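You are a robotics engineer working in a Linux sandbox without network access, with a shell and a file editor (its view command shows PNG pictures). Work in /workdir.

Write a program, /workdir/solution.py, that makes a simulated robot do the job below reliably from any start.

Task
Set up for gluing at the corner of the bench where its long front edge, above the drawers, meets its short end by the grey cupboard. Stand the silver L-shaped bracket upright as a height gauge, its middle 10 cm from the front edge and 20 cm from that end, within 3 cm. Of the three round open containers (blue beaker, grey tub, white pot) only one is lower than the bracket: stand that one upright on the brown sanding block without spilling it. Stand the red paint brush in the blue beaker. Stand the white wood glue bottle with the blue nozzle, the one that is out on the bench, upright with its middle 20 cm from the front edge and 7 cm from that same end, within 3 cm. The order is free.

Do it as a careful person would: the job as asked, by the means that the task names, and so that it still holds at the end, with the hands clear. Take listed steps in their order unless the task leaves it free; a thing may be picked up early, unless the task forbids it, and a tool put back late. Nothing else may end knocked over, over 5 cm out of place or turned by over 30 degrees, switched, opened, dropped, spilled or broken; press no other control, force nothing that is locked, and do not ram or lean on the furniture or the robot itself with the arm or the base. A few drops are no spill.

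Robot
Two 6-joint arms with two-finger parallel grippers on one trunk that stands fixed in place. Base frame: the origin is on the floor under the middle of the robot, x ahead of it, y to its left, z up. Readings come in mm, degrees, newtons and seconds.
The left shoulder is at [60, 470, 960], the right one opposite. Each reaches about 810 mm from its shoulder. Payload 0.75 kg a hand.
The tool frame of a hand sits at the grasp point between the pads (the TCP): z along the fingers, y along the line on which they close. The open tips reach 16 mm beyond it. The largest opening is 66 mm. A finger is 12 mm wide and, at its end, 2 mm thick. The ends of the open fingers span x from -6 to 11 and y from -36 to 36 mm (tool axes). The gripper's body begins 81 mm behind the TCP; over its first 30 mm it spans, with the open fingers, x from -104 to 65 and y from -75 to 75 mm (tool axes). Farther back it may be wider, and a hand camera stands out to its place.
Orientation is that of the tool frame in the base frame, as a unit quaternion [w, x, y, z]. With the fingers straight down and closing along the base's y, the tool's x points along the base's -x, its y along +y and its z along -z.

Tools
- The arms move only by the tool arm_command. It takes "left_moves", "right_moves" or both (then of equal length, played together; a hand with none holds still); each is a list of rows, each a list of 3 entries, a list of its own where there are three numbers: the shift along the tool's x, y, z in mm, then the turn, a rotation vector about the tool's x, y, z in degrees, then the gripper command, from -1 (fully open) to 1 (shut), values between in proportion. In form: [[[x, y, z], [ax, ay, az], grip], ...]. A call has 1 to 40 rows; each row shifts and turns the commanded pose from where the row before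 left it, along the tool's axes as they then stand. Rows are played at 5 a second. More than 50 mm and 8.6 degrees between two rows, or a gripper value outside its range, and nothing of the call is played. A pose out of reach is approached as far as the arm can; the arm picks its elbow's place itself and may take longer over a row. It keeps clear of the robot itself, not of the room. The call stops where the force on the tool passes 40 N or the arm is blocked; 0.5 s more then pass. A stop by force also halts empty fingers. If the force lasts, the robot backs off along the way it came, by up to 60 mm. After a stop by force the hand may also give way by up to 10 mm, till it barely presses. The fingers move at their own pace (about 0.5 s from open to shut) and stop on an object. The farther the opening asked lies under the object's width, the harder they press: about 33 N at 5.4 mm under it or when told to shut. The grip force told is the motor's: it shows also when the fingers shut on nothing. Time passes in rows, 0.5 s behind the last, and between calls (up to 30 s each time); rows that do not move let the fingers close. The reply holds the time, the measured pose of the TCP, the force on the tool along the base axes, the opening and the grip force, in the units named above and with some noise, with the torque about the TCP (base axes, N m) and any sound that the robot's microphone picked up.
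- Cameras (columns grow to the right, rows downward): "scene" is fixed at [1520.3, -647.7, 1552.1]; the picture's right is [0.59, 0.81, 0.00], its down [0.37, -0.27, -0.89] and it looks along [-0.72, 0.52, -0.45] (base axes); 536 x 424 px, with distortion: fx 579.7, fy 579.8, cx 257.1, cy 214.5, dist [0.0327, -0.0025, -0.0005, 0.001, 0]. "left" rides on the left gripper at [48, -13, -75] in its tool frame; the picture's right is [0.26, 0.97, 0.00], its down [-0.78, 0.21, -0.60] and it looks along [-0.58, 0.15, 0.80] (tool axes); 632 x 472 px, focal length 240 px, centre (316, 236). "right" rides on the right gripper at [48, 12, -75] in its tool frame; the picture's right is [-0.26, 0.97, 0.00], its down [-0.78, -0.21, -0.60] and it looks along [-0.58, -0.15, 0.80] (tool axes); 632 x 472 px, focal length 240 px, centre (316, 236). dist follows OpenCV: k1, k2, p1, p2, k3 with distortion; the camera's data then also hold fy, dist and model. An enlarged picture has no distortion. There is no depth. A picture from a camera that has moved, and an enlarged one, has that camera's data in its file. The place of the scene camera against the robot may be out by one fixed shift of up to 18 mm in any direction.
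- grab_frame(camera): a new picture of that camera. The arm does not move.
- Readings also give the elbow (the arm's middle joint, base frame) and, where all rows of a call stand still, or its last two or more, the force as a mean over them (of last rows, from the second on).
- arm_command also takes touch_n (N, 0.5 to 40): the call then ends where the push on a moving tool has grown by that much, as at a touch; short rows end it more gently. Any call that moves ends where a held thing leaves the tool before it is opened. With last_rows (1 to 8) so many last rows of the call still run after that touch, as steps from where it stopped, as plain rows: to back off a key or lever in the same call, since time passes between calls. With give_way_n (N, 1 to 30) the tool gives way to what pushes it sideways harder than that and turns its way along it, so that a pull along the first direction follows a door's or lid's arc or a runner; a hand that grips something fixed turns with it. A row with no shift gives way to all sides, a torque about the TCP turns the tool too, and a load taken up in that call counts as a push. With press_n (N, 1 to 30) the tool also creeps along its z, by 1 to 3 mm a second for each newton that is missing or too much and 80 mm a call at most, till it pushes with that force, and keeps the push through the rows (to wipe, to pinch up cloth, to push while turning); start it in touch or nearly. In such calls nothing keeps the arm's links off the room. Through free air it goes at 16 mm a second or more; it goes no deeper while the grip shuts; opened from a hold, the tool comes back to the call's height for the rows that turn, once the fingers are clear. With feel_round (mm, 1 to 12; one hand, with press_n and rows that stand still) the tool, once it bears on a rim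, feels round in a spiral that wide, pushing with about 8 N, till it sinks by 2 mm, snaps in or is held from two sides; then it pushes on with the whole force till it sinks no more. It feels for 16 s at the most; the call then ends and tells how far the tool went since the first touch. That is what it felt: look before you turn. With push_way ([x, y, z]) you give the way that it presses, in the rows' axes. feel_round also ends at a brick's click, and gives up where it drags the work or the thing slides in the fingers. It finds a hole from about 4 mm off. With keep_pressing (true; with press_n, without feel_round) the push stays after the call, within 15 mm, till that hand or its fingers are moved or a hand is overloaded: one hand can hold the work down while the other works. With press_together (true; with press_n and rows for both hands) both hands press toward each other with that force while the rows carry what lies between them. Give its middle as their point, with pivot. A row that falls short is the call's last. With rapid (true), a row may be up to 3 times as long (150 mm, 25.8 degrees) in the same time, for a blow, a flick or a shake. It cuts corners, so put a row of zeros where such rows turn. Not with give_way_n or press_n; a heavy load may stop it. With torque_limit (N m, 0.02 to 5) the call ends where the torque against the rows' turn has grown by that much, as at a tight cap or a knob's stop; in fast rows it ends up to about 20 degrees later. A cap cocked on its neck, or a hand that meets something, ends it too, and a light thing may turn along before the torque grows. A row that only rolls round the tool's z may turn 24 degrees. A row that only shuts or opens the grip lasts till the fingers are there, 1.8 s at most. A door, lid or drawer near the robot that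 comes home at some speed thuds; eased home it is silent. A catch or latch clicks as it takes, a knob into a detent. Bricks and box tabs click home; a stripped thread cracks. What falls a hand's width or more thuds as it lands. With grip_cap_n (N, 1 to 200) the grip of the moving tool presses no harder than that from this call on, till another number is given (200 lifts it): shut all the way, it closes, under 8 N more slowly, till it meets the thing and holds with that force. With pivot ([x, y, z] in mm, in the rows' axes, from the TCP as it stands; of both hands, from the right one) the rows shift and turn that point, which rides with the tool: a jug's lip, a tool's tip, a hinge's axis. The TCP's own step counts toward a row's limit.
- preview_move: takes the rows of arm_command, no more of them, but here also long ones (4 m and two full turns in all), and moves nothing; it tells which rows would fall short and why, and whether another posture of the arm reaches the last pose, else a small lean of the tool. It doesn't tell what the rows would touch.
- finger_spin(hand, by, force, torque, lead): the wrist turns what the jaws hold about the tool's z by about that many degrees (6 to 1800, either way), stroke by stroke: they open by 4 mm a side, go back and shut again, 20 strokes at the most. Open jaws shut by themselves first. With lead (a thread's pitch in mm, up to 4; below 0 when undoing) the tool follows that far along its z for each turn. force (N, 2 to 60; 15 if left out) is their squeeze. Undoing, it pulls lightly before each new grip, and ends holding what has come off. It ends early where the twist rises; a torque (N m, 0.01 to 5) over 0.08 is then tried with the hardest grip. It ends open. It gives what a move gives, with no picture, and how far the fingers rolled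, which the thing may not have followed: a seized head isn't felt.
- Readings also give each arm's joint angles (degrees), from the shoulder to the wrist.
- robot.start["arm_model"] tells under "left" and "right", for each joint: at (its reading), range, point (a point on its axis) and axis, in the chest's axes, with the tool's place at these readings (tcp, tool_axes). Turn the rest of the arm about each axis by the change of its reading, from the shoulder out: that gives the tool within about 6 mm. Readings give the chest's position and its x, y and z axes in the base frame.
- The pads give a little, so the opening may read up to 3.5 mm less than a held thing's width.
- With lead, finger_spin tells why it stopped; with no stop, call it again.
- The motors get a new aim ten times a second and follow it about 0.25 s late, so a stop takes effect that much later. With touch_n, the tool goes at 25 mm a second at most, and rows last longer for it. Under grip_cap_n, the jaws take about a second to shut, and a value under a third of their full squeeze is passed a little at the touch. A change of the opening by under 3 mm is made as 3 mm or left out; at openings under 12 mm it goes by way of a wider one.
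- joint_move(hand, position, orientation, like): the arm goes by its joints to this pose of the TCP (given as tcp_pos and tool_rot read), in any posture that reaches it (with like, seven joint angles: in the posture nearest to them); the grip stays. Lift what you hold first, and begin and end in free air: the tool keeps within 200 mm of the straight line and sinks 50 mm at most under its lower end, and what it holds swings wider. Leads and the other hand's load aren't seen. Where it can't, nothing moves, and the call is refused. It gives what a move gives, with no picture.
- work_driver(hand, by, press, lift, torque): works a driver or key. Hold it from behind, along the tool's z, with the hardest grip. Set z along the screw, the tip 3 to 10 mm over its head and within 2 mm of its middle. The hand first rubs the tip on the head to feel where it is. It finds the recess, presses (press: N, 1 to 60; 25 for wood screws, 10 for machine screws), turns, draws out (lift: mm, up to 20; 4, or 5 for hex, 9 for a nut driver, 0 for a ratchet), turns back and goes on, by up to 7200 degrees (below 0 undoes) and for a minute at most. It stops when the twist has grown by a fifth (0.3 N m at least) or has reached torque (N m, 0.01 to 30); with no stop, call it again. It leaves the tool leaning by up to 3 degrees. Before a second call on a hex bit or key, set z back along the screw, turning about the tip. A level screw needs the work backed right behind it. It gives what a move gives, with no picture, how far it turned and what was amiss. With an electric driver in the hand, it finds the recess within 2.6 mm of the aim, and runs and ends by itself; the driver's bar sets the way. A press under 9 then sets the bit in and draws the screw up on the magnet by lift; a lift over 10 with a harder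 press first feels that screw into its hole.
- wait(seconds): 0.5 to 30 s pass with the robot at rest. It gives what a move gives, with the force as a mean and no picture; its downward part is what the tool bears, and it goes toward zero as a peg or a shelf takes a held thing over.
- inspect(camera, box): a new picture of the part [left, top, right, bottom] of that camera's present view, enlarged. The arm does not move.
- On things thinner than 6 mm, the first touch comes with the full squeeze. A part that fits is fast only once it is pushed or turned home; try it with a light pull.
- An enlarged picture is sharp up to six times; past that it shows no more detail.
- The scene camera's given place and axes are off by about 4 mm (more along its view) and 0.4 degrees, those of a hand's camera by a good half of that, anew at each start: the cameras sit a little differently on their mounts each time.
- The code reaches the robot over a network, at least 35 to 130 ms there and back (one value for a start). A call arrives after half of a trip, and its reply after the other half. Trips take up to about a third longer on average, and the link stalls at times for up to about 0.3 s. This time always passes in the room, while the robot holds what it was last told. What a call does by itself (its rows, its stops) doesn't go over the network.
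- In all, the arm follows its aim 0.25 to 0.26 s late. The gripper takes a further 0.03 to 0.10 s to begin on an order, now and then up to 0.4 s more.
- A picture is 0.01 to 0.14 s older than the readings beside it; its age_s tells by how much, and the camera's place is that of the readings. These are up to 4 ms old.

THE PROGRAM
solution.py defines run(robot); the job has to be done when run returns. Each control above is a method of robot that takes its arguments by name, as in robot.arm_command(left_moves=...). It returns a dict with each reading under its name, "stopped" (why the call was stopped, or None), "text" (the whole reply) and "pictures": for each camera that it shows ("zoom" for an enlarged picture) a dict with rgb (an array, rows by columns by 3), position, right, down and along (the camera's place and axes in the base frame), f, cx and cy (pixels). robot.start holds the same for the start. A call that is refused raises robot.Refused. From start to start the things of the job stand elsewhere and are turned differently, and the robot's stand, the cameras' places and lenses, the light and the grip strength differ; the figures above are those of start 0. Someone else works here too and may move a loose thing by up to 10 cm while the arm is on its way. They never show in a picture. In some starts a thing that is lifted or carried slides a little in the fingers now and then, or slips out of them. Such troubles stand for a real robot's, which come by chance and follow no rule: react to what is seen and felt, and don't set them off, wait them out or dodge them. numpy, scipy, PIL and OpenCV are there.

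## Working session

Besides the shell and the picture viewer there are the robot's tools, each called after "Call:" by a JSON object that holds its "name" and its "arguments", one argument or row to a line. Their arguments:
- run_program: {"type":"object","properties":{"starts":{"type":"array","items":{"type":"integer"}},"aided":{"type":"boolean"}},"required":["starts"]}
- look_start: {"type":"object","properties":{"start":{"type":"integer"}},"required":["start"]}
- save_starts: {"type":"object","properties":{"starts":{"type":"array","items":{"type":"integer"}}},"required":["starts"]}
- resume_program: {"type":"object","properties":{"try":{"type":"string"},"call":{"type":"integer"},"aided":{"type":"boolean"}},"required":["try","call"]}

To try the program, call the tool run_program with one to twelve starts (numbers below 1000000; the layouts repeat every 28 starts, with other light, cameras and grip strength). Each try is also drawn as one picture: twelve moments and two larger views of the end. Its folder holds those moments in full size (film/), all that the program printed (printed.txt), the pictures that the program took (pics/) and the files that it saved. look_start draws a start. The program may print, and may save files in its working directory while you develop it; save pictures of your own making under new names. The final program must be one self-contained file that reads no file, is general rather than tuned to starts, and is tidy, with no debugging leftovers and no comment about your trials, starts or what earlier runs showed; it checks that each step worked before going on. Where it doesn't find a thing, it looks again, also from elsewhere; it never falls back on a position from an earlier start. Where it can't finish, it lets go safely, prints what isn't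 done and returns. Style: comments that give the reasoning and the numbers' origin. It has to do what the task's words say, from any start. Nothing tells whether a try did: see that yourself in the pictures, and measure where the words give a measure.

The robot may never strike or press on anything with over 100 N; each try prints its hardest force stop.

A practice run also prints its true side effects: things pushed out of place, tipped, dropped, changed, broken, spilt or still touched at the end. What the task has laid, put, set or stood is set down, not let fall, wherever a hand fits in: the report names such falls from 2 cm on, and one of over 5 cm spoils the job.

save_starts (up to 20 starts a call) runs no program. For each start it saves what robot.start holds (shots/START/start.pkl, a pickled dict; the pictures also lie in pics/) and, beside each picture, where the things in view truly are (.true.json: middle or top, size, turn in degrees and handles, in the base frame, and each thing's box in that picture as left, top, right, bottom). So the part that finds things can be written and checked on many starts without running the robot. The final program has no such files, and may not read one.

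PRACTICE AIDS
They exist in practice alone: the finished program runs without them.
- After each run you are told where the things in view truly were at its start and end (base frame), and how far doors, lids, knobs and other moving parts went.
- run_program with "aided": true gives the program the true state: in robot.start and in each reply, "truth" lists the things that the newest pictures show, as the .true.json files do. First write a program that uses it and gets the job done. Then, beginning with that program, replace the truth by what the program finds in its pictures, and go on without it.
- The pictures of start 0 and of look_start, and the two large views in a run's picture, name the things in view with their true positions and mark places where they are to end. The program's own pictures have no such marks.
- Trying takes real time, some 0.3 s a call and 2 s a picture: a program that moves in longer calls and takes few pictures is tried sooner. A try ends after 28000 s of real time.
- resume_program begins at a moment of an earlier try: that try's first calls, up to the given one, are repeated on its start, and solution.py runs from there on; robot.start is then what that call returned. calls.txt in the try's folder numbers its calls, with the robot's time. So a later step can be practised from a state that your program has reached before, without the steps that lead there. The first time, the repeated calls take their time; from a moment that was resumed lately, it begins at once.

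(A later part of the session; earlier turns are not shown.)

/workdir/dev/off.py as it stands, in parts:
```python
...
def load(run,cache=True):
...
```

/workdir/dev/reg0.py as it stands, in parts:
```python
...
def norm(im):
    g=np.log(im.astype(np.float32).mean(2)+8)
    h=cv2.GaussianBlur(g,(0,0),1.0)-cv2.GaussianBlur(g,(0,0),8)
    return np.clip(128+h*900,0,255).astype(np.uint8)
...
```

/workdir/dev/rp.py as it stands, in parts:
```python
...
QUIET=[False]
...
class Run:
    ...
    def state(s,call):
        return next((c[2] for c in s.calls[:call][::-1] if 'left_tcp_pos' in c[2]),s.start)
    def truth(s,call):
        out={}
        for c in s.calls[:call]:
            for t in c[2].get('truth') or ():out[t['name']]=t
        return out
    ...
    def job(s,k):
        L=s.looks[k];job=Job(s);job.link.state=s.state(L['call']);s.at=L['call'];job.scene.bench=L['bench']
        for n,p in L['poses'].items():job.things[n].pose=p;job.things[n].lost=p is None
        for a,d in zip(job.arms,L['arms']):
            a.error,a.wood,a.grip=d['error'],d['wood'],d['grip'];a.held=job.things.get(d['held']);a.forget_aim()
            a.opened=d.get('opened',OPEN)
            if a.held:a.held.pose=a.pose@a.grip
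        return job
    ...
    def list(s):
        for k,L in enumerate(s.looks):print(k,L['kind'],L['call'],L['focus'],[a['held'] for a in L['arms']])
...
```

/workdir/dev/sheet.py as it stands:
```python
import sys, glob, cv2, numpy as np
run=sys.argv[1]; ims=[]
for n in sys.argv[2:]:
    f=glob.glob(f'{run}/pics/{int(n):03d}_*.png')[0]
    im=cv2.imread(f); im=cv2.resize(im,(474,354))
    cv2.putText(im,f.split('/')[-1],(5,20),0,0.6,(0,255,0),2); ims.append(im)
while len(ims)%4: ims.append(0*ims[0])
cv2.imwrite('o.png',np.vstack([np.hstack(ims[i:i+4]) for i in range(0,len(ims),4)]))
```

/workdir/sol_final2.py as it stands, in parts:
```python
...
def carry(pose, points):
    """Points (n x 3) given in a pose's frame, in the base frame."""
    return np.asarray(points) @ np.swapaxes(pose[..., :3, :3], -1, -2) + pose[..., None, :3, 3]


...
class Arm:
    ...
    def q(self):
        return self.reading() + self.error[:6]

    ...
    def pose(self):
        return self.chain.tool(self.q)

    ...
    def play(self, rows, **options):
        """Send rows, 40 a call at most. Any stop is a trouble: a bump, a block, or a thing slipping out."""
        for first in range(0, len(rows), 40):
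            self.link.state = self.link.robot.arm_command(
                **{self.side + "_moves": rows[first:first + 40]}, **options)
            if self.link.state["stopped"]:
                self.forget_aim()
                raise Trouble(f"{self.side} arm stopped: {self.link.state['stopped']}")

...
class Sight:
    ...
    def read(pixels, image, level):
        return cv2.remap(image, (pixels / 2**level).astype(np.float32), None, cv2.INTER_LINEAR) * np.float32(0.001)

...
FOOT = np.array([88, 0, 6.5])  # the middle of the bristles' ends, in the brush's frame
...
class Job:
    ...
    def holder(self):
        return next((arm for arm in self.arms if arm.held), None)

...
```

```bash
cd /workdir; cat dev/dips.py; cat dev/rp.py; cat dev/gaps.py | head -60; cat src/b_things.py | sed -n 1,158p; ls runs/*/calls.pkl | wc -l
```

```text
# per dip: error of (brush - beaker) estimate, and tracking of the tool while going down
exec(open('/workdir/dev/rp.py').read().split("if __name__")[0])
QUIET[0]=True
for run in sys.argv[1:]:
    r=Run(run)
    ks=[k for k,L in enumerate(r.looks) if L['focus']=='beaker' and any(a['held']=='brush' for a in L['arms'])]
    if not ks:continue
    k=ks[-1];job=r.job(k);arm=job.holder();b,c=job.things['brush'],job.things['beaker']
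    try:job.scene.look(c)
    except Trouble as e:print(e)
    call=r.at;tr=r.truth(call);est=carry(b.pose,[(0,0,6.5)])[0]-c.pose[:3,3]-(0,0,40);tru=np.subtract(tr['paint brush']['centre'],tr['water beaker']['centre'])
    R=b.pose[:3,:3];out=[]
    for i in range(call+1,r.looks[k+1]['call']-1):
        job.link.state=r.state(i);p=arm.pose@arm.grip;f=carry(p,[(88,0,6.5)])[0]-c.pose[:3,3];t=r.truth(i)
        out.append('%d,%d@%d'%(*(f@R)[1:],f[2])+('*%d'%np.linalg.norm(np.subtract(t['water beaker']['centre'],tr['water beaker']['centre'])) if np.linalg.norm(np.subtract(t['water beaker']['centre'],tr['water beaker']['centre']))>1.5 else ''))
    print(run[-11:],arm.side[0],'true-est (long,wide,thick)',((tru-est)@R).round(),*out,flush=True)
# offline replay of the looks of a dev run
import sys,pickle,time,glob,os,json
for f in sorted(glob.glob('/workdir/src/*.py')): exec(compile(open(f).read(),f,'exec'))
np.set_printoptions(suppress=True,linewidth=200,precision=2)
QUIET=[False]
def log(*a):
    if not QUIET[0]:print(*a)
NAMES=dict(beaker='water beaker',block='sanding block',bottle='glue bottle',tub='glue tub',brush='paint brush',pot='glue pot',bracket='angle bracket')
class Run:
    def __init__(s,run):
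        s.run=run=run if os.path.exists(run) else '/workdir/runs/'+run
        s.start,s.calls,s.looks=pickle.load(open(run+'/calls.pkl','rb'))
        files=sorted((f for f in glob.glob(run+'/pics/*.png') if not os.path.basename(f).startswith('000_')),key=lambda f:int(os.path.basename(f).split('_')[0]))
        idx=[i for i,c in enumerate(s.calls) if c[0] in('grab_frame','inspect')]
        s.file=dict(zip(idx,files[-len(idx):]));s.Refused=KeyboardInterrupt
    def pic(s,i):
        f=s.file[i];d=json.load(open(f[:-3]+'json'));d['rgb']=cv2.imread(f)[...,::-1].copy();return d
    def state(s,call):
        return next((c[2] for c in s.calls[:call][::-1] if 'left_tcp_pos' in c[2]),s.start)
    def truth(s,call):
        out={}
        for c in s.calls[:call]:
            for t in c[2].get('truth') or ():out[t['name']]=t
        return out
    def grab_frame(s,camera):
        assert s.calls[s.at][0]=='grab_frame',s.at;s.at+=1;return {'pictures':{camera:s.pic(s.at-1)}}
    def inspect(s,camera,box):
        if s.calls[s.at][0]!='inspect':return {'pictures':{'zoom':s.pic(s.at-1)}}
        s.at+=1;return {'pictures':{'zoom':s.pic(s.at-1)}}
    def job(s,k):
        L=s.looks[k];job=Job(s);job.link.state=s.state(L['call']);s.at=L['call'];job.scene.bench=L['bench']
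        for n,p in L['poses'].items():job.things[n].pose=p;job.things[n].lost=p is None
        for a,d in zip(job.arms,L['arms']):
            a.error,a.wood,a.grip=d['error'],d['wood'],d['grip'];a.held=job.things.get(d['held']);a.forget_aim()
            a.opened=d.get('opened',OPEN)
            if a.held:a.held.pose=a.pose@a.grip
        return job
    def view(s,job,i):
        """the view whose grab_frame is call index i"""
        arm=job.arms[s.calls[i][1]['camera']=='right'];keep=job.link.state;job.link.state=s.state(i);pics=[s.pic(i)];j=i+1
        while j<len(s.calls) and s.calls[j][0]=='inspect':pics.append(s.pic(j));j+=1
        v=View(arm,pics,job.arms[arm is job.arms[0]]);job.link.state=keep;return v
    def views(s,job,k):
        L=s.looks[k];out=[]
        if L['kind']=='look':
            i=L['call']
            while i<len(s.calls) and s.calls[i][0] in('grab_frame','inspect') and len(out)<2:
                if s.calls[i][0]=='grab_frame':out.append(s.view(job,i))
                i+=1
        else:
            lo=s.looks[k-1]['call']+4 if k else 0
            out=[s.view(job,i) for i in range(lo,L['call']) if s.calls[i][0]=='grab_frame']
        return out
    def list(s):
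        for k,L in enumerate(s.looks):print(k,L['kind'],L['call'],L['focus'],[a['held'] for a in L['arms']])
def draw(view,things,at=None,size=420,out=420):
    im=view.image[...,:3].copy();z=out/size
    c=view.project(at) if at is not None else np.array(im.shape[1::-1])/2
    M=np.array([[z,0,out/2-z*c[0]],[0,z,out/2-z*c[1]]]);im=cv2.warpAffine(im,M,(out,out),flags=cv2.INTER_AREA if z<1 else cv2.INTER_LINEAR)
    for t,pose,col in things:
        for p in view.project(carry(pose,t.marks(carry(np.linalg.inv(pose),[view.pose[:3,3]])[0])[0][:,:3])):cv2.circle(im,tuple((M@[*p,1]).round().astype(int).tolist()),1,col,-1)
    return im
def save(ims,name,cols=4):
    while len(ims)%cols and len(ims)>cols:ims.append(ims[0]*0)
    cv2.imwrite('/workdir/'+name,np.vstack([np.hstack(ims[i:i+cols]) for i in range(0,len(ims),cols)])[...,::-1])
def span(view,at,mm):return int(view.lens[0,0]*mm/np.linalg.norm(view.pose[:3,3]-at))
if __name__=='__main__' and len(sys.argv)>1 and sys.argv[0].endswith('rp.py'):
    r=Run(sys.argv[1])
    if len(sys.argv)==2:r.list()
    else:
        ims=[]
        for k in map(int,sys.argv[2:]):
            job=r.job(k);views=r.views(job,k);f=job.things[r.looks[k]['focus']];held=[a.held for a in job.arms if a.held];before={t:t.pose for t in job.things.values() if t.pose is not None};r.at=r.looks[k]['call']
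            try:job.scene.look(f)
            except Trouble as e:print('!!',e)
            at=carry(before[f],f.balls()[:,:3]).mean(0)
            for v in views:ims.append(draw(v,[(t,p,(255,0,0)) for t,p in before.items()]+[(t,t.pose,(0,255,0)) for t in {f,*held} if t.pose is not None],at,min(1100,span(v,at,190))))
        save(ims,'o.png')
import sys;sys.argv=['x']
exec(open('/workdir/dev/fake.py').read().split("for n in map")[0])
r=Fake(0);job=Job(r);T=job.things;G=[]
for n in range(28):
    tr=start_truth(n);c=np.array(tr['workbench top']['top'][:2]);b=flat(*c,-45)@shift(-900,-400)
    for t in T.values():t.pose=b@shift(319,218) if t.name=='tub' else tpose(tr,t.name)
    G.append([min(min(o.gap(carry(t.pose,t.balls()[:,:3])).min(),t.gap(carry(o.pose,o.balls()[:,:3])).min()) for o in T.values() if o is not t) for t in T.values()])
for k,g in zip(T,np.array(G).T):print(k,np.sort(g).astype(int)[:14])


# ---------------------------------------------------------------- the things

BLOCK = 30.0  # height of the sanding block
GLUE = 27.0  # height of the glue in the pot
HANDLE = np.array([(-88, 1), (-85, 6), (-78, 10), (-65, 12.3), (-50, 11.3), (-35, 9), (-24, 8),
                   (-15, 9.7), (-5, 14), (5, 17.5), (14, 19.3)])  # the brush's half width along its length
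NO_LINE = np.zeros((0, 6))

# How else a thing may come to rest after a fall: roll, pitch and height. The brush may stand on
# its edge, lie on the 30 mm block or across an 80 mm rim, or lean on something at any slope.
FALLEN = {
    "bracket": [(90, 0)],
    "bottle": [(90, 0), (0, 90)],
    "brush": [(90, -5), (0, 1, 15), (0, 1, 30), (0, 1, 80)] + [
        (roll, way * pitch) for pitch in (12, 25, 40, 58, 76) for way in (1, -1) for roll in (0, 90)],
}


def outline(corners, step=6.0):
    """Points along a line through the corners, each with its direction (n x 6)."""
    corners = np.asarray(corners, float)
    along = np.r_[0, np.cumsum(np.linalg.norm(np.diff(corners, axis=0), axis=1))]
    count = round(along[-1] / step)
    at = (np.arange(count) + 0.5) * along[-1] / count
    ahead, behind = (np.array([np.interp(at + d, along, column) for column in corners.T]).T for d in (0.5, -0.5))
    return np.c_[(ahead + behind) / 2, ahead - behind]


def ring(radius, z, step=6.0, squash=1.0):
    angles = np.linspace(0, 2 * np.pi, 73)
    return outline(np.c_[radius * np.cos(angles), squash * radius * np.sin(angles), np.full(73, z)], step)


def flanks(eye, r0, z0, r1, z1, squash=1.0):
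    """What an eye sees of the outline of a piece of cone: down one side, round the foot, up the other."""
    x, y = eye[0], eye[1] / squash
    cosine = (r0 + (r1 - r0) * (eye[2] - z0) / (z1 - z0)) / np.hypot(x, y)
    if abs(cosine) > 0.95:
        return NO_LINE
    angles = np.arctan2(y, x) + np.linspace(-1, 1, 25) * np.arccos(cosine)
    way = np.c_[np.cos(angles), squash * np.sin(angles), np.zeros(25)]
    foot, head = r0 * way + (0, 0, z0), r1 * way + (0, 0, z1)
    return outline(np.vstack([head[0], foot, head[-1]]), (z1 - z0 + 2 * r0) / 12)


def cones(*pieces):
    """The contour of a round thing; each piece has the lower radius and height, then the upper."""
    return lambda eye: np.vstack([flanks(eye, *piece) for piece in pieces])


def handle_outline(eye):
    """The outline of the brush's handle, which is oval in section and 11 mm thick."""
    x, wide = HANDLE.T
    thick = np.minimum(wide, 5.5)
    across = np.c_[wide * (eye[2] - 6.5), -thick * eye[1]]
    rim = np.c_[wide, thick] * across / np.linalg.norm(across, axis=1, keepdims=True)
    return np.vstack([outline(np.c_[x, side * rim + (0, 6.5)], 7) for side in (-1, 1)])


def block_outline(eye):
    """The block's outline: the foot of each side that faces the eye, and the top of the others.

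    The edges within it are cork on cork, and too faint to go by.
    """
    corners, line = [(-55, -31), (55, -31), (55, 31), (-55, 31), (-55, -31)], []
    for k, faces_eye in enumerate((eye[1] < -31, eye[0] > 55, eye[1] > 31, eye[0] < -55)):
        line += [(*corner, 0 if faces_eye else BLOCK) for corner in corners[k:k + 2]]
    return outline(line + line[:1], 8)


def spots(xs, ys, zs):
    return np.array(grid(xs, ys, zs), float).T


class Thing:
    """A thing of the job: its shape, its looks, and its pose once that is known.

    Its frame lies in the middle of its underside. `boxes` fill it, each given as middle, half
    sizes and the radius of its upright corners; `edges` are the lines that show in pictures;
    `patches` tell points of its surface by colour; `contour` gives the lines that depend on
    the eye's place. Turned by `period` it looks the same.
    """

    def __init__(self, name, period, boxes, edges, patches, contour=lambda eye: NO_LINE):
        self.name, self.period, self.contour = name, period, contour
        self.pose, self.lost = None, True  # once lost, it still counts as an obstacle where it was last
        self.boxes, self.edges = np.array(boxes, float), np.vstack([NO_LINE, *edges])
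        self.patches = {colour: np.vstack([p[:, :3] for p in parts]) for colour, parts in patches.items()}

    def marks(self, eye):
        """Its edges, with its contour for an eye in its frame, and then its patches."""
        return [np.vstack([self.edges, self.contour(eye)]), *self.patches.values()]

    def gap(self, points, pose=None):
        """Distance of base-frame points from its surface, below 0 inside."""
        pose = self.pose if pose is None else pose
        local = ((points - pose[:3, 3]) @ pose[:3, :3]).astype(np.float32)
        gaps = []
        for *middle, a, b, c, radius in self.boxes:
            x, y, z = (abs(local[..., k] - middle[k]) - half for k, half in enumerate((a - radius, b - radius, c)))
            side = np.hypot(np.maximum(x, 0), np.maximum(y, 0)) + np.minimum(np.maximum(x, y), 0) - radius
            gaps.append(np.hypot(np.maximum(side, 0), np.maximum(z, 0)) + np.minimum(np.maximum(side, z), 0))
        return np.min(gaps, axis=0)

    def balls(self):
        """Points over its surface (as balls of no size), in its own frame."""
        points = []
        for *middle, a, b, c, radius in self.boxes:
            angles = np.radians(np.arange(22.5, 360, 45) if radius > 10 else np.arange(45, 360, 90))
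            way = np.c_[np.cos(angles), np.sin(angles)]
            round_ = np.sign(way) * (a - radius, b - radius) + radius * way
            for z in np.linspace(-c, c, int(c / 18) + 2):
                points.append(middle + np.c_[round_, np.full(len(round_), z)])
            if a > 25 and radius < 10:
                points.append(middle + spots([0], [-b, b], [-c, c]))
        return np.pad(np.vstack(points), ((0, 0), (0, 1)))

    def stance(self, roll, pitch, height=0.0):
        """Its pose when so turned, with its first colour over the origin and its lowest point at that height."""
        turned = spin(1, pitch) @ spin(0, roll)
        x, y, _ = carry(turned, next(iter(self.patches.values()))).mean(0)
        return shift(-x, -y, height - carry(turned, self.balls()[:, :3])[:, 2].min()) @ turned


def make_things():
    """The things' shapes, with their sizes as triangulated from close views."""
    waist = np.linspace(-82, 10, 12)
    wide = np.interp(waist, *HANDLE.T) - 1.5
    return [
        Thing("beaker", 0, [(0, 0, 40, 34, 34, 40, 34)], [ring(33.3, 80)],
              {"pale blue": [ring(r, z, 14) for r, z in ((26, 10), (29, 43), (32, 76))]}, cones((27.7, 0, 33, 78))),
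        Thing("block", 180, [(0, 0, 15, 55, 31, 15, 2)], [],
              {"cork": [spots(np.linspace(-53, 53, 7), [-29, -10, 10, 29], [29]),
                        spots([-53, 0, 53], [-29, 29], [4])]}, block_outline),
        Thing("bottle", 180, [(0, 0, 55, 33, 21, 55, 17), (0, 0, 120, 23, 18, 12, 17),
                              (0, 0, 142, 14.5, 14.5, 10, 14.5), (0, 0, 164, 5, 5, 12, 5)],
              [ring(14.3, 149.5)],
              {"deep blue": [ring(13, 136, 8), ring(13, 148, 8), ring(4, 157, 8), ring(2, 173, 6)],
               "white": [ring(31, 8, 12, 0.62), ring(31, 98, 10, 0.62), ring(22, 118, 14, 0.72)]},
              cones((33.7, 3.5, 33.7, 95, 0.64), (14.3, 133.5, 14.3, 149), (7, 151, 3, 174))),
        Thing("tub", 0, [(0, 0, 42.5, 38, 38, 42.5, 38)], [ring(37, 85)],
              {"white": [ring(35, z, 16) for z in (12, 47, 81)]}, cones((38.5, 2, 38, 80))),
        Thing("brush", 360, [(-52, 0, 6.5, 36, 12, 6.5, 4), (0, 0, 6.5, 15, 17, 6.5, 4),
                             (51, 0, 6.5, 37, 20.5, 6.5, 2)],
              [outline([(x, -19, 12), (x, 19, 12)], 8) for x in (14, 45)],
              {"red": [np.c_[waist, side * wide, np.full(12, 6.5)] for side in (-1, 0, 1)],
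               "black": [spots([49, 67, 85], [-18, -6, 6, 18], [6.5])]}, handle_outline),
        Thing("pot", 0, [(0, 0, 20, 33, 33, 20, 33)], [ring(32.4, 40), ring(29, GLUE, 12)],
              {"cream": [ring(8, GLUE, 10), ring(22, GLUE, 10)]}, cones((28, 0.5, 32.5, 38))),
        Thing("bracket", 360, [(-28.7, 0, 30, 1.3, 20, 30, 0), (0, 0, 1.3, 30, 20, 1.3, 0)],
              [outline([(x, -20, z), (x, -20, 60), (x, 20, 60), (x, 20, z), (30, 20, z), (30, -20, z), (x, -20, z)], 9)
               for x, z in ((-30, 0), (-27.5, 2.5))],
              # The upright plate only mirrors the bench. The wood round the foot tells it from the white board.
              {"steel": [spots([-18, -4, 11, 26], [-16, 0, 16], [2.5])],
               "wood": [spots([-15, 0, 15, 30], [-27, 27], [0]), spots([37], [-20, -7, 7, 20], [0])]}),
    ]
90
```

```bash
cd /workdir; export OMP_NUM_THREADS=1 OPENBLAS_NUM_THREADS=1; cat > dev/hover.py <<'E'
# true and believed height of the bristles over the beaker's rim, at the end of the carry and at the first look
exec(open('/workdir/dev/rp.py').read().split("if __name__")[0])
QUIET[0]=True
for run in sys.argv[1:]:
    try:r=Run(run)
    except Exception as e:continue
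    ks=[k for k,L in enumerate(r.looks) if L['focus']=='beaker' and any(a['held']=='brush' for a in L['arms'])]
    if not ks:continue
    k=ks[0];job=r.job(k);arm=job.holder();call=r.looks[k]['call']
    t=r.truth(call+4).get('paint brush')
    if not t:continue
    lo=r.looks[k-1]['call']+4
    moves=[i for i in range(lo,call) if r.calls[i][0]=='arm_command' and arm.side+'_moves' in r.calls[i][1]]
    big=max(moves,key=lambda i:len(r.calls[i][1][arm.side+'_moves']))
    zs=[]
    for i in (big+1,call):
        job.link.state=r.state(i);zs.append(carry(arm.pose@arm.grip,[FOOT])[0,2]-930)
    b0=r.truth(lo)['water beaker']['centre'];b1=r.truth(len(r.calls))['water beaker']['centre']
    print(run[-14:],arm.side[0],'after carry %4.0f  at look %4.0f  true %4.0f  -> true after carry %4.0f'%(*zs,t['foot_top_z'][0]-930,t['foot_top_z'][0]-930-zs[1]+zs[0]),'grip at %.0f'%np.linalg.inv(arm.grip)[0,3],'beaker moved %.0f'%np.linalg.norm(np.subtract(b0,b1)),flush=True)
E
python3 dev/hover.py runs/017_* runs/021_* runs/022_* runs/030_* 2>&1 | tail -50
```

```text
ns/017_start21 l after carry   21  at look   21  true    2  -> true after carry    2 grip at -74 beaker moved 11
ns/017_start22 l after carry   19  at look   24  true   20  -> true after carry   16 grip at -74 beaker moved 0
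ns/017_start23 l after carry   25  at look   25  true   10  -> true after carry   10 grip at -71 beaker moved 0
ns/017_start24 l after carry   21  at look   21  true    8  -> true after carry    8 grip at -70 beaker moved 0
ns/017_start25 l after carry   22  at look   22  true   12  -> true after carry   12 grip at -58 beaker moved 0
ns/017_start26 r after carry   28  at look   28  true   11  -> true after carry   11 grip at -65 beaker moved 0
ns/017_start27 l after carry   22  at look   22  true    7  -> true after carry    7 grip at -58 beaker moved 1
ns/017_start28 l after carry   18  at look   23  true   20  -> true after carry   15 grip at -68 beaker moved 0
ns/017_start32 r after carry   29  at look   29  true   13  -> true after carry   13 grip at -49 beaker moved 0
ns/017_start36 l after carry   18  at look   23  true    9  -> true after carry    5 grip at -72 beaker moved 20
ns/021_start40 l after carry   32  at look   37  true   31  -> true after carry   26 grip at -55 beaker moved 0
ns/021_start41 l after carry   18  at look   36  true   14  -> true after carry   -4 grip at -69 beaker moved 0
ns/021_start42 l after carry   37  at look   37  true   33  -> true after carry   33 grip at -52 beaker moved 0
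ns/021_start43 l after carry   35  at look   35  true   16  -> true after carry   16 grip at -70 beaker moved 0
ns/021_start44 l after carry   30  at look   37  true   36  -> true after carry   28 grip at -49 beaker moved 0
ns/021_start47 l after carry   31  at look   31  true   16  -> true after carry   16 grip at -71 beaker moved 0
ns/021_start48 l after carry   29  at look   36  true   22  -> true after carry   15 grip at -71 beaker moved 0
ns/021_start51 l after carry   30  at look   35  true   33  -> true after carry   28 grip at -73 beaker moved 0
ns/021_start52 r after carry   33  at look   37  true   14  -> true after carry   10 grip at -46 beaker moved 1
ns/021_start53 l after carry   31  at look   31  true   15  -> true after carry   15 grip at -56 beaker moved 0
ns/022_start54 r after carry   35  at look   41  true   16  -> true after carry   10 grip at -30 beaker moved 1
ns/022_start55 l after carry   36  at look   36  true   26  -> true after carry   26 grip at -73 beaker moved 0
ns/022_start56 l after carry   -4  at look   36  true   13  -> true after carry  -27 grip at -68 beaker moved 0
ns/022_start57 l after carry   36  at look   36  true   33  -> true after carry   33 grip at -72 beaker moved 0
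ns/022_start58 r after carry   36  at look   36  true   33  -> true after carry   33 grip at -26 beaker moved 0
ns/022_start59 l after carry   36  at look   36  true   31  -> true after carry   31 grip at -71 beaker moved 0
ns/022_start60 r after carry   39  at look   39  true   16  -> true after carry   16 grip at -49 beaker moved 0
ns/022_start61 l after carry   33  at look   33  true   28  -> true after carry   28 grip at -72 beaker moved 0
ns/022_start62 l after carry   16  at look   36  true   32  -> true after carry   12 grip at -73 beaker moved 0
ns/022_start63 l after carry   42  at look   40  true   33  -> true after carry   35 grip at -72 beaker moved 0
/030_start1004 l after carry   33  at look   34  true   29  -> true after carry   28 grip at -73 beaker moved 0
/030_start2001 l after carry   30  at look   35  true   17  -> true after carry   12 grip at -54 beaker moved 0
/030_start2002 l after carry   39  at look   39  true   35  -> true after carry   35 grip at -53 beaker moved 0
/030_start2013 l after carry   36  at look   36  true   16  -> true after carry   16 grip at -58 beaker moved 0
/030_start2052 l after carry   30  at look   35  true   18  -> true after carry   13 grip at -73 beaker moved 1
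/030_start2075 l after carry   37  at look   37  true   14  -> true after carry   14 grip at -58 beaker moved 0
/030_start2090 l after carry   35  at look   35  true   31  -> true after carry   31 grip at -25 beaker moved 1
/030_start2091 l after carry   29  at look   33  true   22  -> true after carry   18 grip at -56 beaker moved 1
/030_start2097 l after carry   32  at look   32  true   18  -> true after carry   18 grip at -72 beaker moved 0
/030_start2098 r after carry   42  at look   38  true   11  -> true after carry   15 grip at -65 beaker moved 4
```

```bash
cd /workdir; export OMP_NUM_THREADS=1 OPENBLAS_NUM_THREADS=1; cat > dev/hover2.py <<'E'
exec(open('/workdir/dev/rp.py').read().split("if __name__")[0])
QUIET[0]=True
for run in sys.argv[1:]:
    r=Run(run)
    ks=[k for k,L in enumerate(r.looks) if L['focus']=='beaker' and any(a['held']=='brush' for a in L['arms'])]
    k=ks[0];job=r.job(k);arm=job.holder();call=r.looks[k]['call']
    lo=r.looks[k-1]['call']+4
    print(run)
    for i in range(lo,call):
        c=r.calls[i]
        if c[0]=='arm_command' and arm.side+'_moves' in c[1]:
            job.link.state=r.state(i);q0=arm.q;t0=job.link.state['clock']
            job.link.state=r.state(i+1)
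            print('  ',i,len(c[1][arm.side+'_moves']),'rows %.1fs'%(job.link.state['clock']-t0),q0.round(1),'->',arm.q.round(1),'foot',carry(arm.pose@arm.grip,[FOOT])[0].round(),job.link.state[arm.side+'_force'],c[2]['text'][:0])
E
python3 dev/hover2.py runs/022_start56 runs/021_start41 runs/022_start62 runs/021_start48 runs/022_start59 2>&1 | tail -50
```

```text
runs/022_start56
   222 40 rows 9.3s [ 43.7  30.4  84.1 -11.   36.  148.2] -> [ 30.4  31.5  72.4  86.8  35.9 -76.8] foot [502.  55. 926.] [-17.4, 10.4, -1.2] 
   223 12 rows 3.0s [ 30.4  31.5  72.4  86.8  35.9 -76.8] -> [  30.    37.1   64.4  118.1   34.2 -120.5] foot [617.  30. 966.] [-19.3, 13.3, -1.5] 
runs/021_start41
   215 40 rows 11.1s [  58.5   35.4   92.2 -118.1   60.3 -158.6] -> [ 43.9  27.6  98.6 -81.   29.9  -3.4] foot [574. 296. 948.] [2.0, -2.5, -1.4] 
   216 31 rows 6.8s [ 43.9  27.6  98.6 -81.   29.9  -3.4] -> [  49.2   39.    60.8 -112.    36.6  114.4] foot [605.  13. 963.] [-16.7, 17.4, -1.2] 
   217 1 rows 0.9s [  49.2   39.    60.8 -112.    36.6  114.4] -> [  49.3   39.3   60.  -111.9   36.   114.7] foot [604.   8. 966.] [-17.0, 18.7, -1.2] 
runs/022_start62
   215 40 rows 9.4s [ 39.7  34.4  78.2  55.8  43.9 -15.2] -> [  44.4   26.3   63.4  -38.8   40.3 -122.4] foot [560.  54. 946.] [16.0, -16.9, 3.8] 
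   216 7 rows 2.0s [  44.4   26.3   63.4  -38.8   40.3 -122.4] -> [  45.1   24.1   65.9  -46.    39.8 -128.1] foot [574.  90. 959.] [16.5, -16.9, 3.9] 
   217 1 rows 0.8s [  45.1   24.1   65.9  -46.    39.8 -128.1] -> [  45.2   23.6   65.9  -46.6   39.7 -126.9] foot [574.  87. 966.] [6.6, -6.2, -2.4] 
runs/021_start48
   217 30 rows 7.4s [ 37.9  31.3  94.5 110.9  47.1 -86.4] -> [ 41.3  30.3  65.3 -74.3  26.3  79.2] foot [628.  84. 959.] [13.6, -13.4, -2.4] 
   218 1 rows 0.7s [ 41.3  30.3  65.3 -74.3  26.3  79.2] -> [ 41.3  29.7  65.3 -75.1  26.3  78.4] foot [630.  87. 966.] [8.9, -9.5, -4.2] 
runs/022_start59
   228 20 rows 5.3s [  53.6   45.7   70.1 -108.8   34.7    0.6] -> [ 44.4  28.6  67.5 -78.2  29.5 -96.6] foot [606.  71. 966.] [-14.2, 15.2, -2.2] 
```

```bash
cd /workdir; export OMP_NUM_THREADS=1 OPENBLAS_NUM_THREADS=1; cat > dev/hover3.py <<'E'
# true centre of the held brush less the believed one (brush axes), at each look while it is held by the dipping hand
exec(open('/workdir/dev/rp.py').read().split("if __name__")[0])
QUIET[0]=True
for run in sys.argv[1:]:
    try:r=Run(run)
    except Exception as e:continue
    ks=[k for k,L in enumerate(r.looks) if L['focus']=='beaker' and any(a['held']=='brush' for a in L['arms'])]
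    if not ks:continue
    k=ks[0];job=r.job(k);side=job.holder().side;grip=job.holder().grip;out=[];z=[]
    for j in range(k-1,ks[-1]+1):
        job=r.job(j);arm=job.arms[side=='right'];call=r.looks[j]['call']
        if not arm.held:continue
        t=r.truth(call+4)['paint brush'];p=arm.pose@grip
        e=(np.array(t['centre'])-carry(p,[(0,0,6.5)])[0])
        mine=(carry(arm.pose@arm.grip,[(0,0,6.5)])[0]-carry(p,[(0,0,6.5)])[0])@p[:3,:3]
        out.append('%s %-14s bel %3.0f|'%(r.looks[j]['focus'][:3],str((e@p[:3,:3]).round().astype(int)),mine[0]))
    print(run[-9:],side[0],*out,flush=True)
E
python3 dev/hover3.py runs/021_* runs/022_* runs/030_* 2>&1 | tail -50
```

```text
1_start40 l bru [ 6 -4 -2]     bel   0| bea [4 1 1]        bel   0| bea [7 2 0]        bel  -0|
1_start41 l bru [ 5  1 -1]     bel  -0| bea [21  1  1]     bel   0| bea [10  0  0]     bel   1|
1_start42 l bru [ 7 -2  0]     bel  -1| bea [ 3 -1 -5]     bel   0| bea [ 3  0 -5]     bel   2|
1_start43 l bru [ 5  3 -2]     bel   1| bea [19  5  5]     bel   0| bea [7 4 2]        bel   0|
1_start44 l bru [2 1 0]        bel  10| bea [ 1 -3  1]     bel   0| bea [ 2 -2  1]     bel   0|
1_start47 l bru [-3 -1 -2]     bel   1| bea [14 -1 -6]     bel   0| bea [ 8 -2 -6]     bel  -0|
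1_start48 l bru [ 0  4 -4]     bel  -1| bea [13  8  3]     bel   0| bea [10  8  2]     bel   0|
1_start51 l bru [3 3 3]        bel  -0| bea [2 4 3]        bel   0| bea [4 4 3]        bel  -0|
1_start52 r bru [6 0 0]        bel   0| bea [22 -5 -2]     bel   0| bea [10 -4 -2]     bel  -0|
1_start53 l bru [ 5 -3  0]     bel  -1| bea [15  0 -6]     bel   0| bea [ 8 -1 -1]     bel  -0|
2_start54 r bru [ 5 -3  2]     bel  -1| bea [25  6  0]     bel   0| bea [7 5 1]        bel   0|
2_start55 l bru [9 0 4]        bel  -1| bea [9 0 5]        bel   0| bea [9 0 5]        bel   2|
2_start56 l bru [ 1 -1 -1]     bel   0| bea [22  2 -3]     bel   0| bea [ 7 -1  3]     bel  -0|
2_start57 l bru [-2  2 -3]     bel   0| bea [ 2  0 -6]     bel   0| bea [ 2 -1 -5]     bel  -1|
2_start58 r bru [-1  7  0]     bel   0| bea [3 4 5]        bel   0| bea [5 4 5]        bel   1|
2_start59 l bru [1 4 1]        bel   0| bea [ 5  3 -4]     bel   0| bea [ 5  4 -4]     bel   2|
2_start60 r bru [5 3 1]        bel  -0| bea [22  3 -4]     bel   0| bea [-1  5 -2]     bel   0|
2_start61 l bru [5 3 2]        bel   0| bea [5 5 0]        bel   0| bea [4 4 0]        bel   1|
2_start62 l bru [ 1  2 -4]     bel  -1| bea [3 1 6]        bel   0| bea [4 1 6]        bel   2|
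2_start63 l bru [ 5 -5  2]     bel   0| bea [ 6 -8  0]     bel   0| bea [ 6 -8  1]     bel   2|
start1004 l bru [ 3 -3 -1]     bel  -0| bea [ 4 -4 -1]     bel   0| bea [ 5 -4  0]     bel   0|
start2001 l bru [ 6 -2  1]     bel  -1| bea [18 -1  0]     bel   0| bea [13  0 -2]     bel   1|
start2002 l bru [8 0 0]        bel  -2| bea [ 4  2 -3]     bel   0| bea [ 5  1 -3]     bel   1|
start2013 l bru [ 5 -1 -1]     bel   0| bea [20  3 -1]     bel   0| bea [ 8 -2  2]     bel  -1|
start2052 l bru [-1 -1 -2]     bel  -1| bea [16 -5  3]     bel   0| bea [11 -4 -1]     bel  -0|
start2075 l bru [1 3 1]        bel  -0| bea [22  8 -1]     bel   0| bea [ 7  2 -2]     bel   1|
start2090 l bru [3 4 2]        bel   1| bea [3 4 3]        bel   0| bea [4 4 3]        bel  -1|
start2091 l bru [ 1  3 -4]     bel  -0| bea [10  1 -6]     bel   0| bea [ 7  1 -6]     bel   2|
start2097 l bru [ 3 -1  0]     bel   0| bea [14 -1 -6]     bel   0| bea [7 2 2]        bel  -2|
start2098 r bru [ 7 -4 -1]     bel  -1| bea [27  6  5]     bel   0| bea [7 6 4]        bel   0|
```

```bash
cd /workdir; export OMP_NUM_THREADS=1 OPENBLAS_NUM_THREADS=1; cat > dev/hover4.py <<'E'
exec(open('/workdir/dev/rp.py').read().split("if __name__")[0])
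QUIET[0]=True
for run in sys.argv[1:]:
    r=Run(run)
    ks=[k for k,L in enumerate(r.looks) if L['focus']=='beaker' and any(a['held']=='brush' for a in L['arms'])]
    k=ks[0];job=r.job(k);arm=job.holder();call=r.looks[k]['call']
    print(run,[ (j,r.looks[j]['call'],r.looks[j]['focus']) for j in range(k-1,ks[-1]+2)])
    for i in range(r.looks[k-1]['call'],r.looks[ks[-1]+1]['call']):
        c=r.calls[i];job.link.state=r.state(i+1)
        t=[t for t in c[2].get('truth') or () if t['name']=='paint brush']
        print('  ',i,c[0][:4],list(c[1])[0][:5],c[1].get('camera',''),carry(arm.pose@arm.grip,[(0,0,6.5)])[0].round(),t and (t[0]['centre'],t[0]['tilt'],t[0]['foot_top_z']))
E
python3 dev/hover4.py runs/021_start41 runs/030_start2098 2>&1 | tail -70
```

```text
runs/021_start41 [(24, 209, 'brush'), (25, 218, 'beaker'), (26, 223, 'beaker'), (27, 232, 'brush')]
   209 grab camer left [489. -14. 963.] ([488.0, -17.0, 961.0], 25, [917.0, 1005.0])
   210 grab camer right [489. -14. 963.] ([488.0, -17.0, 961.0], 25, [917.0, 1005.0])
   211 insp camer right [489. -14. 963.] ([488.0, -17.0, 961.0], 25, [917.0, 1005.0])
   212 arm_ right  [490. -14. 962.] ([489.0, -18.0, 960.0], 25, [916.0, 1005.0])
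   213 arm_ right  [490. -14. 962.] ([489.0, -18.0, 960.0], 25, [916.0, 1004.0])
   214 arm_ right  [490. -14. 962.] ([489.0, -18.0, 960.0], 25, [916.0, 1004.0])
   215 arm_ left_  [555. 214. 922.] ([555.0, 219.0, 925.0], 139, [881.0, 968.0])
   216 arm_ left_  [ 605.   13. 1051.] ([604.0, 12.0, 1047.0], 90, [958.0, 1135.0])
   217 arm_ left_  [ 604.    8. 1054.] ([603.0, 8.0, 1049.0], 90, [961.0, 1138.0])
   218 grab camer left [ 604.    8. 1054.] ([603.0, 8.0, 1049.0], 90, [961.0, 1138.0])
   219 grab camer right [ 604.    8. 1054.] ([603.0, 8.0, 1050.0], 90, [961.0, 1138.0])
   220 insp camer right [ 604.    8. 1054.] ([603.0, 8.0, 1050.0], 90, [961.0, 1138.0])
   221 arm_ left_  [ 606.    8. 1038.] ([605.0, 7.0, 1033.0], 90, [944.0, 1122.0])
   222 arm_ left_  [ 606.    8. 1032.] ([605.0, 8.0, 1028.0], 91, [939.0, 1116.0])
   223 grab camer left [ 606.    8. 1032.] ([605.0, 8.0, 1027.0], 91, [938.0, 1116.0])
   224 grab camer right [ 606.    8. 1032.] ([605.0, 8.0, 1027.0], 91, [938.0, 1116.0])
   225 insp camer right [ 606.    8. 1032.] ([605.0, 8.0, 1027.0], 91, [938.0, 1116.0])
   226 arm_ left_  [ 607.    8. 1027.] ([606.0, 8.0, 1022.0], 91, [933.0, 1111.0])
   227 arm_ left_  [603.   9. 952.] ([603.0, 10.0, 947.0], 91, [859.0, 1035.0])
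   228 arm_ left_  [599.  -9. 945.] ([599.0, -8.0, 940.0], 105, [853.0, 1027.0])
   229 arm_ left_  [599. -11. 944.] ([599.0, -9.0, 940.0], 105, [853.0, 1027.0])
   230 arm_ left_  [599. -12. 944.] ([597.0, -13.0, 936.0], 112, [852.0, 1020.0])
   231 arm_ left_  [533.  12. 938.] ([595.0, -13.0, 936.0], 113, [852.0, 1020.0])
runs/030_start2098 [(19, 177, 'brush'), (20, 183, 'beaker'), (21, 187, 'beaker'), (22, 196, 'brush')]
   177 grab camer left [ 527. -178.  873.] ([531.0, -186.0, 872.0], 5, [858.0, 886.0])
   178 insp camer left [ 527. -178.  873.] ([531.0, -186.0, 872.0], 5, [858.0, 886.0])
   179 grab camer right [ 527. -178.  873.] ([531.0, -186.0, 872.0], 5, [858.0, 886.0])
   180 insp camer right [ 527. -178.  873.] ([531.0, -186.0, 872.0], 5, [858.0, 886.0])
   181 arm_ right  [ 531.   80. 1060.] ([535.0, 76.0, 1058.0], 92, [969.0, 1146.0])
   182 arm_ right  [ 531.   81. 1056.] ([535.0, 76.0, 1053.0], 92, [965.0, 1142.0])
   183 grab camer left [ 531.   81. 1056.] ([535.0, 76.0, 1053.0], 92, [965.0, 1141.0])
   184 insp camer left [ 531.   81. 1056.] ([535.0, 76.0, 1053.0], 92, [964.0, 1141.0])
   185 grab camer right [ 531.   81. 1056.] ([535.0, 76.0, 1052.0], 92, [964.0, 1141.0])
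   186 arm_ right  [ 531.   80. 1032.] ([535.0, 75.0, 1029.0], 89, [941.0, 1118.0])
   187 grab camer left [ 531.   80. 1032.] ([535.0, 75.0, 1028.0], 89, [940.0, 1116.0])
   188 insp camer left [ 531.   80. 1032.] ([535.0, 75.0, 1028.0], 89, [940.0, 1116.0])
   189 grab camer right [ 531.   80. 1032.] ([534.0, 75.0, 1028.0], 89, [940.0, 1116.0])
   190 arm_ right  [ 532.   78. 1027.] ([536.0, 74.0, 1025.0], 89, [936.0, 1113.0])
   191 arm_ right  [533.  77. 947.] ([537.0, 73.0, 945.0], 89, [856.0, 1033.0])
   192 arm_ right  [528.  55. 945.] ([532.0, 52.0, 942.0], 103, [855.0, 1030.0])
   193 arm_ right  [529.  56. 943.] ([532.0, 53.0, 940.0], 104, [853.0, 1027.0])
   194 arm_ right  [527.  57. 938.] ([531.0, 49.0, 936.0], 113, [852.0, 1020.0])
   195 arm_ right  [503.  -8. 946.] ([531.0, 49.0, 936.0], 113, [852.0, 1020.0])
```

```bash
cd /workdir; export OMP_NUM_THREADS=1 OPENBLAS_NUM_THREADS=1; python3 - <<'E'
import json,numpy as np
for n in ('230_left','240_left','246_left','251_left','257_left'):
    d=json.load(open(f'runs/032_start3012/pics/{n}.json'))
    C=np.array([d['right'],d['down'],d['along']]).T
    M=np.array([[0.26,0.97,0],[-0.78,0.21,-0.60],[-0.58,0.15,0.80]]).T
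    R=C@np.linalg.inv(M);print(n,(d['position']-R@[48,-13,-75]).round(1),R[2].round(2))
E
python3 dev/sheet.py runs/032_start3012 230 231 232 233 240 241 243 244 246 247 248 249; cat dev/fake2.py; cat dev/fake.py | head -90
```

```text
230_left [541.1  28.3 943.1] [-0.57  0.3  -0.76]
240_left [ 507.1  125.4 1084.1] [ 0.67  0.01 -0.74]
246_left [ 505.5  125.4 1114.7] [ 0.66 -0.   -0.75]
251_left [ 504.7  174.3 1118.7] [ 0.65 -0.01 -0.76]
257_left [ 505.3  168.2 1094.3] [ 0.62 -0.02 -0.78]
# planning on random layouts:  fake2.py MODE first last   (MODE: mix, moved, bottle, bracket, brush)
exec(open('/workdir/dev/fake.py').read().split("for n in map")[0])
def tell(job):pass
_log=log
def log(*a):
    _log(*a)
    if a[0] in('TROUBLE','ASIDE','MAKE ROOM'):OUT.append('!'+' '.join(map(str,a[::2]))[:60]+(a[-1] if len(a)>3 else ''))
BASE=[]
for n in range(28):
    tr=start_truth(n);c=np.array(tr['workbench top']['top'][:2]);b=flat(*c,-45)@shift(-900,-400)
    BASE.append((b,{k:np.linalg.solve(b,tpose(tr,k)) for k in('beaker','block','bottle','brush','pot','bracket')}))
mode=sys.argv[1]
def free(job,t,pose,gap=8):
    pts=carry(pose,t.balls()[:,:3]);loc=carry(np.linalg.inv(job.scene.bench),pts)
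    return loc[:,:2].min()>-15 and not((loc[:,0]>370)&(loc[:,1]>270)).any() and loc[:,1].max()<480 and all(o.pose is None or o is t or (o.gap(pts).min()>gap and t.gap(carry(o.pose,o.balls()[:,:3]),pose).min()>gap) for o in job.things.values())
for n in range(int(sys.argv[2]),int(sys.argv[3])):
    rng=np.random.default_rng(n);OUT=[];r=Fake(n%28);job=Job(r);r.arms={a.side:a for a in job.arms};t0=time.time();T=job.things
    job.scene.bench=bench=BASE[rng.integers(28)][0];T['tub'].pose=bench@shift(319,218);base=BASE[rng.integers(28)][1]
    for k in base:
        for i in range(999):
            pose=bench@shift(*rng.normal(size=2)*12)@base[k]@spin(2,rng.uniform(0,360))
            if free(job,T[k],pose,12):break
        T[k].pose=pose
    for t in T.values():t.lost=False
    def disturb(t,stance=None,reach=100,around=None):
        for i in range(999):
            a=rng.uniform(0,7);d=rng.uniform(.4,1)*reach;p=t.pose if around is None else around
            pose=flat(p[0,3]+d*np.cos(a),p[1,3]+d*np.sin(a),rng.uniform(0,360))@(np.eye(4) if stance is None else t.stance(*stance))
            if free(job,t,pose,8 if stance is None else 2):t.pose=pose;return
    if mode=='moved':k=list(base)[rng.integers(6)];disturb(T[k]);OUT.append(k)
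    def look(f):
        for a in job.arms:
            if a.held:a.held.pose=a.pose@a.grip
    job.scene.look=look;job.survey=lambda:job.rest(*[a for a in job.arms[::-1] if not a.held])
    step=job.step;fell=[]
    def st(name):
        if name==mode and not fell:
            fell.append(FALLEN[name][rng.integers(len(FALLEN[name]))] if name!='brush' else [(0,0),(90,-5)][rng.integers(2)]);goal=T['beaker'].pose if name=='brush' else bench@shift(*PLACES[name][::-1]);u=rng.random()
            disturb(T[name],fell[0],100,u*goal+(1-u)*T[name].pose);OUT.append(str(fell[0]))
        step(name)
    job.step=st;job.work();miss=[k for k in ORDER if not job.done(k)]
    bad=[o for o in OUT if o[0]=='!']
    if miss or bad or VERB:print(n,'MISS' if miss else 'ok',*miss,'%.0fs cpu %.0f'%(r.state['clock'],time.time()-t0),OUT[0] if mode=='moved' else fell,dict(Counter(bad)),{k:np.linalg.solve(bench,T[k].pose)[:2,3].round().astype(int).tolist() for k in miss},flush=True)
print(mode,'end')
if VERB:
    for k in miss:print(k,T[k].pose[:3,3].round(),bearing(T[k].pose[:3,0]).round(),[np.linalg.norm(T[k].pose[:2,3]-a.chain.shoulder[:2]).round() for a in job.arms],[Chain.strain(a.chain.joints(T[k].pose@grips_on(T[k])[0])).min().round(1) for a in job.arms])
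    print({k:t.pose[:2,3].round().tolist() for k,t in T.items()})
# kinematic stand-in robot + truth scene: exercises the planning without the simulator
exec(open('/workdir/dev/off.py').read().split("if __name__")[0])
import traceback
VERB=os.environ.get('V')
def log(*a):
    if VERB:print(*a)
    if a[0]=='draw':OUT.append('PULL %s'%a[4])
    if a[0] in('grip','place','handover','dip','draw'):OUT.append('%s %s'%(a[0] if a[0]!='grip' else a[1][:3]+a[2][0],[x for x in a if isinstance(x,(float,np.floating))][0])+(' '+a[-1] if a[1]=='brush' else ' E' if a[1]=='bracket' and a[0]=='grip' and a[4]>40 else ''))
class Fake:
    Refused=KeyboardInterrupt
    def __init__(s,n):
        s.start=pickle.load(open(f'/workdir/shots/{n}/start.pkl','rb'));s.state=dict(s.start);s.state['stopped']=None;s.arms={}
    def arm_command(s,**k):
        for side,arm in s.arms.items():
            if side+'_moves' in k:
                rows=k[side+'_moves'];q=arm.aim-arm.lead(arm.aim,arm.way);q=arm.aim-arm.lead(q,arm.way);s.state=dict(s.state);s.state['clock']+=.5+len(rows)/5
                s.state[side+'_joint angles']=np.insert(q,2,0);s.state[side+'_tcp_pos']=arm.chain.tool(q)[:3,3];s.state[side+'_grip_width']=max(arm.asked,15)
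        return s.state
GRIPS={k:Grip(v[0],0,99) for k,v in GRIPS.items()}
for n in map(int,sys.argv[1:]):
    OUT=[];r=Fake(n);job=Job(r);r.arms={a.side:a for a in job.arms};tr=start_truth(n);t0=time.time()
    c=np.array(tr['workbench top']['top'][:2]);job.scene.bench=flat(*c,-45)@shift(-900,-400)
    for t in job.things.values():t.pose=job.scene.bench@shift(319,218) if t.name=='tub' else tpose(tr,t.name)
    for t in job.things.values():t.lost=False
    def look(f):
        for a in job.arms:
            if a.held:a.held.pose=a.pose@a.grip
    job.scene.look=look
    try:
        for a in job.arms[::-1]:job.rest(a)
        for name in ORDER:job.step(name)
    except Trouble as e:OUT.append('!! '+str(e))
    print(n,'%.0fs cpu %.0f'%(r.state['clock'],time.time()-t0),' | '.join(OUT),flush=True)
```

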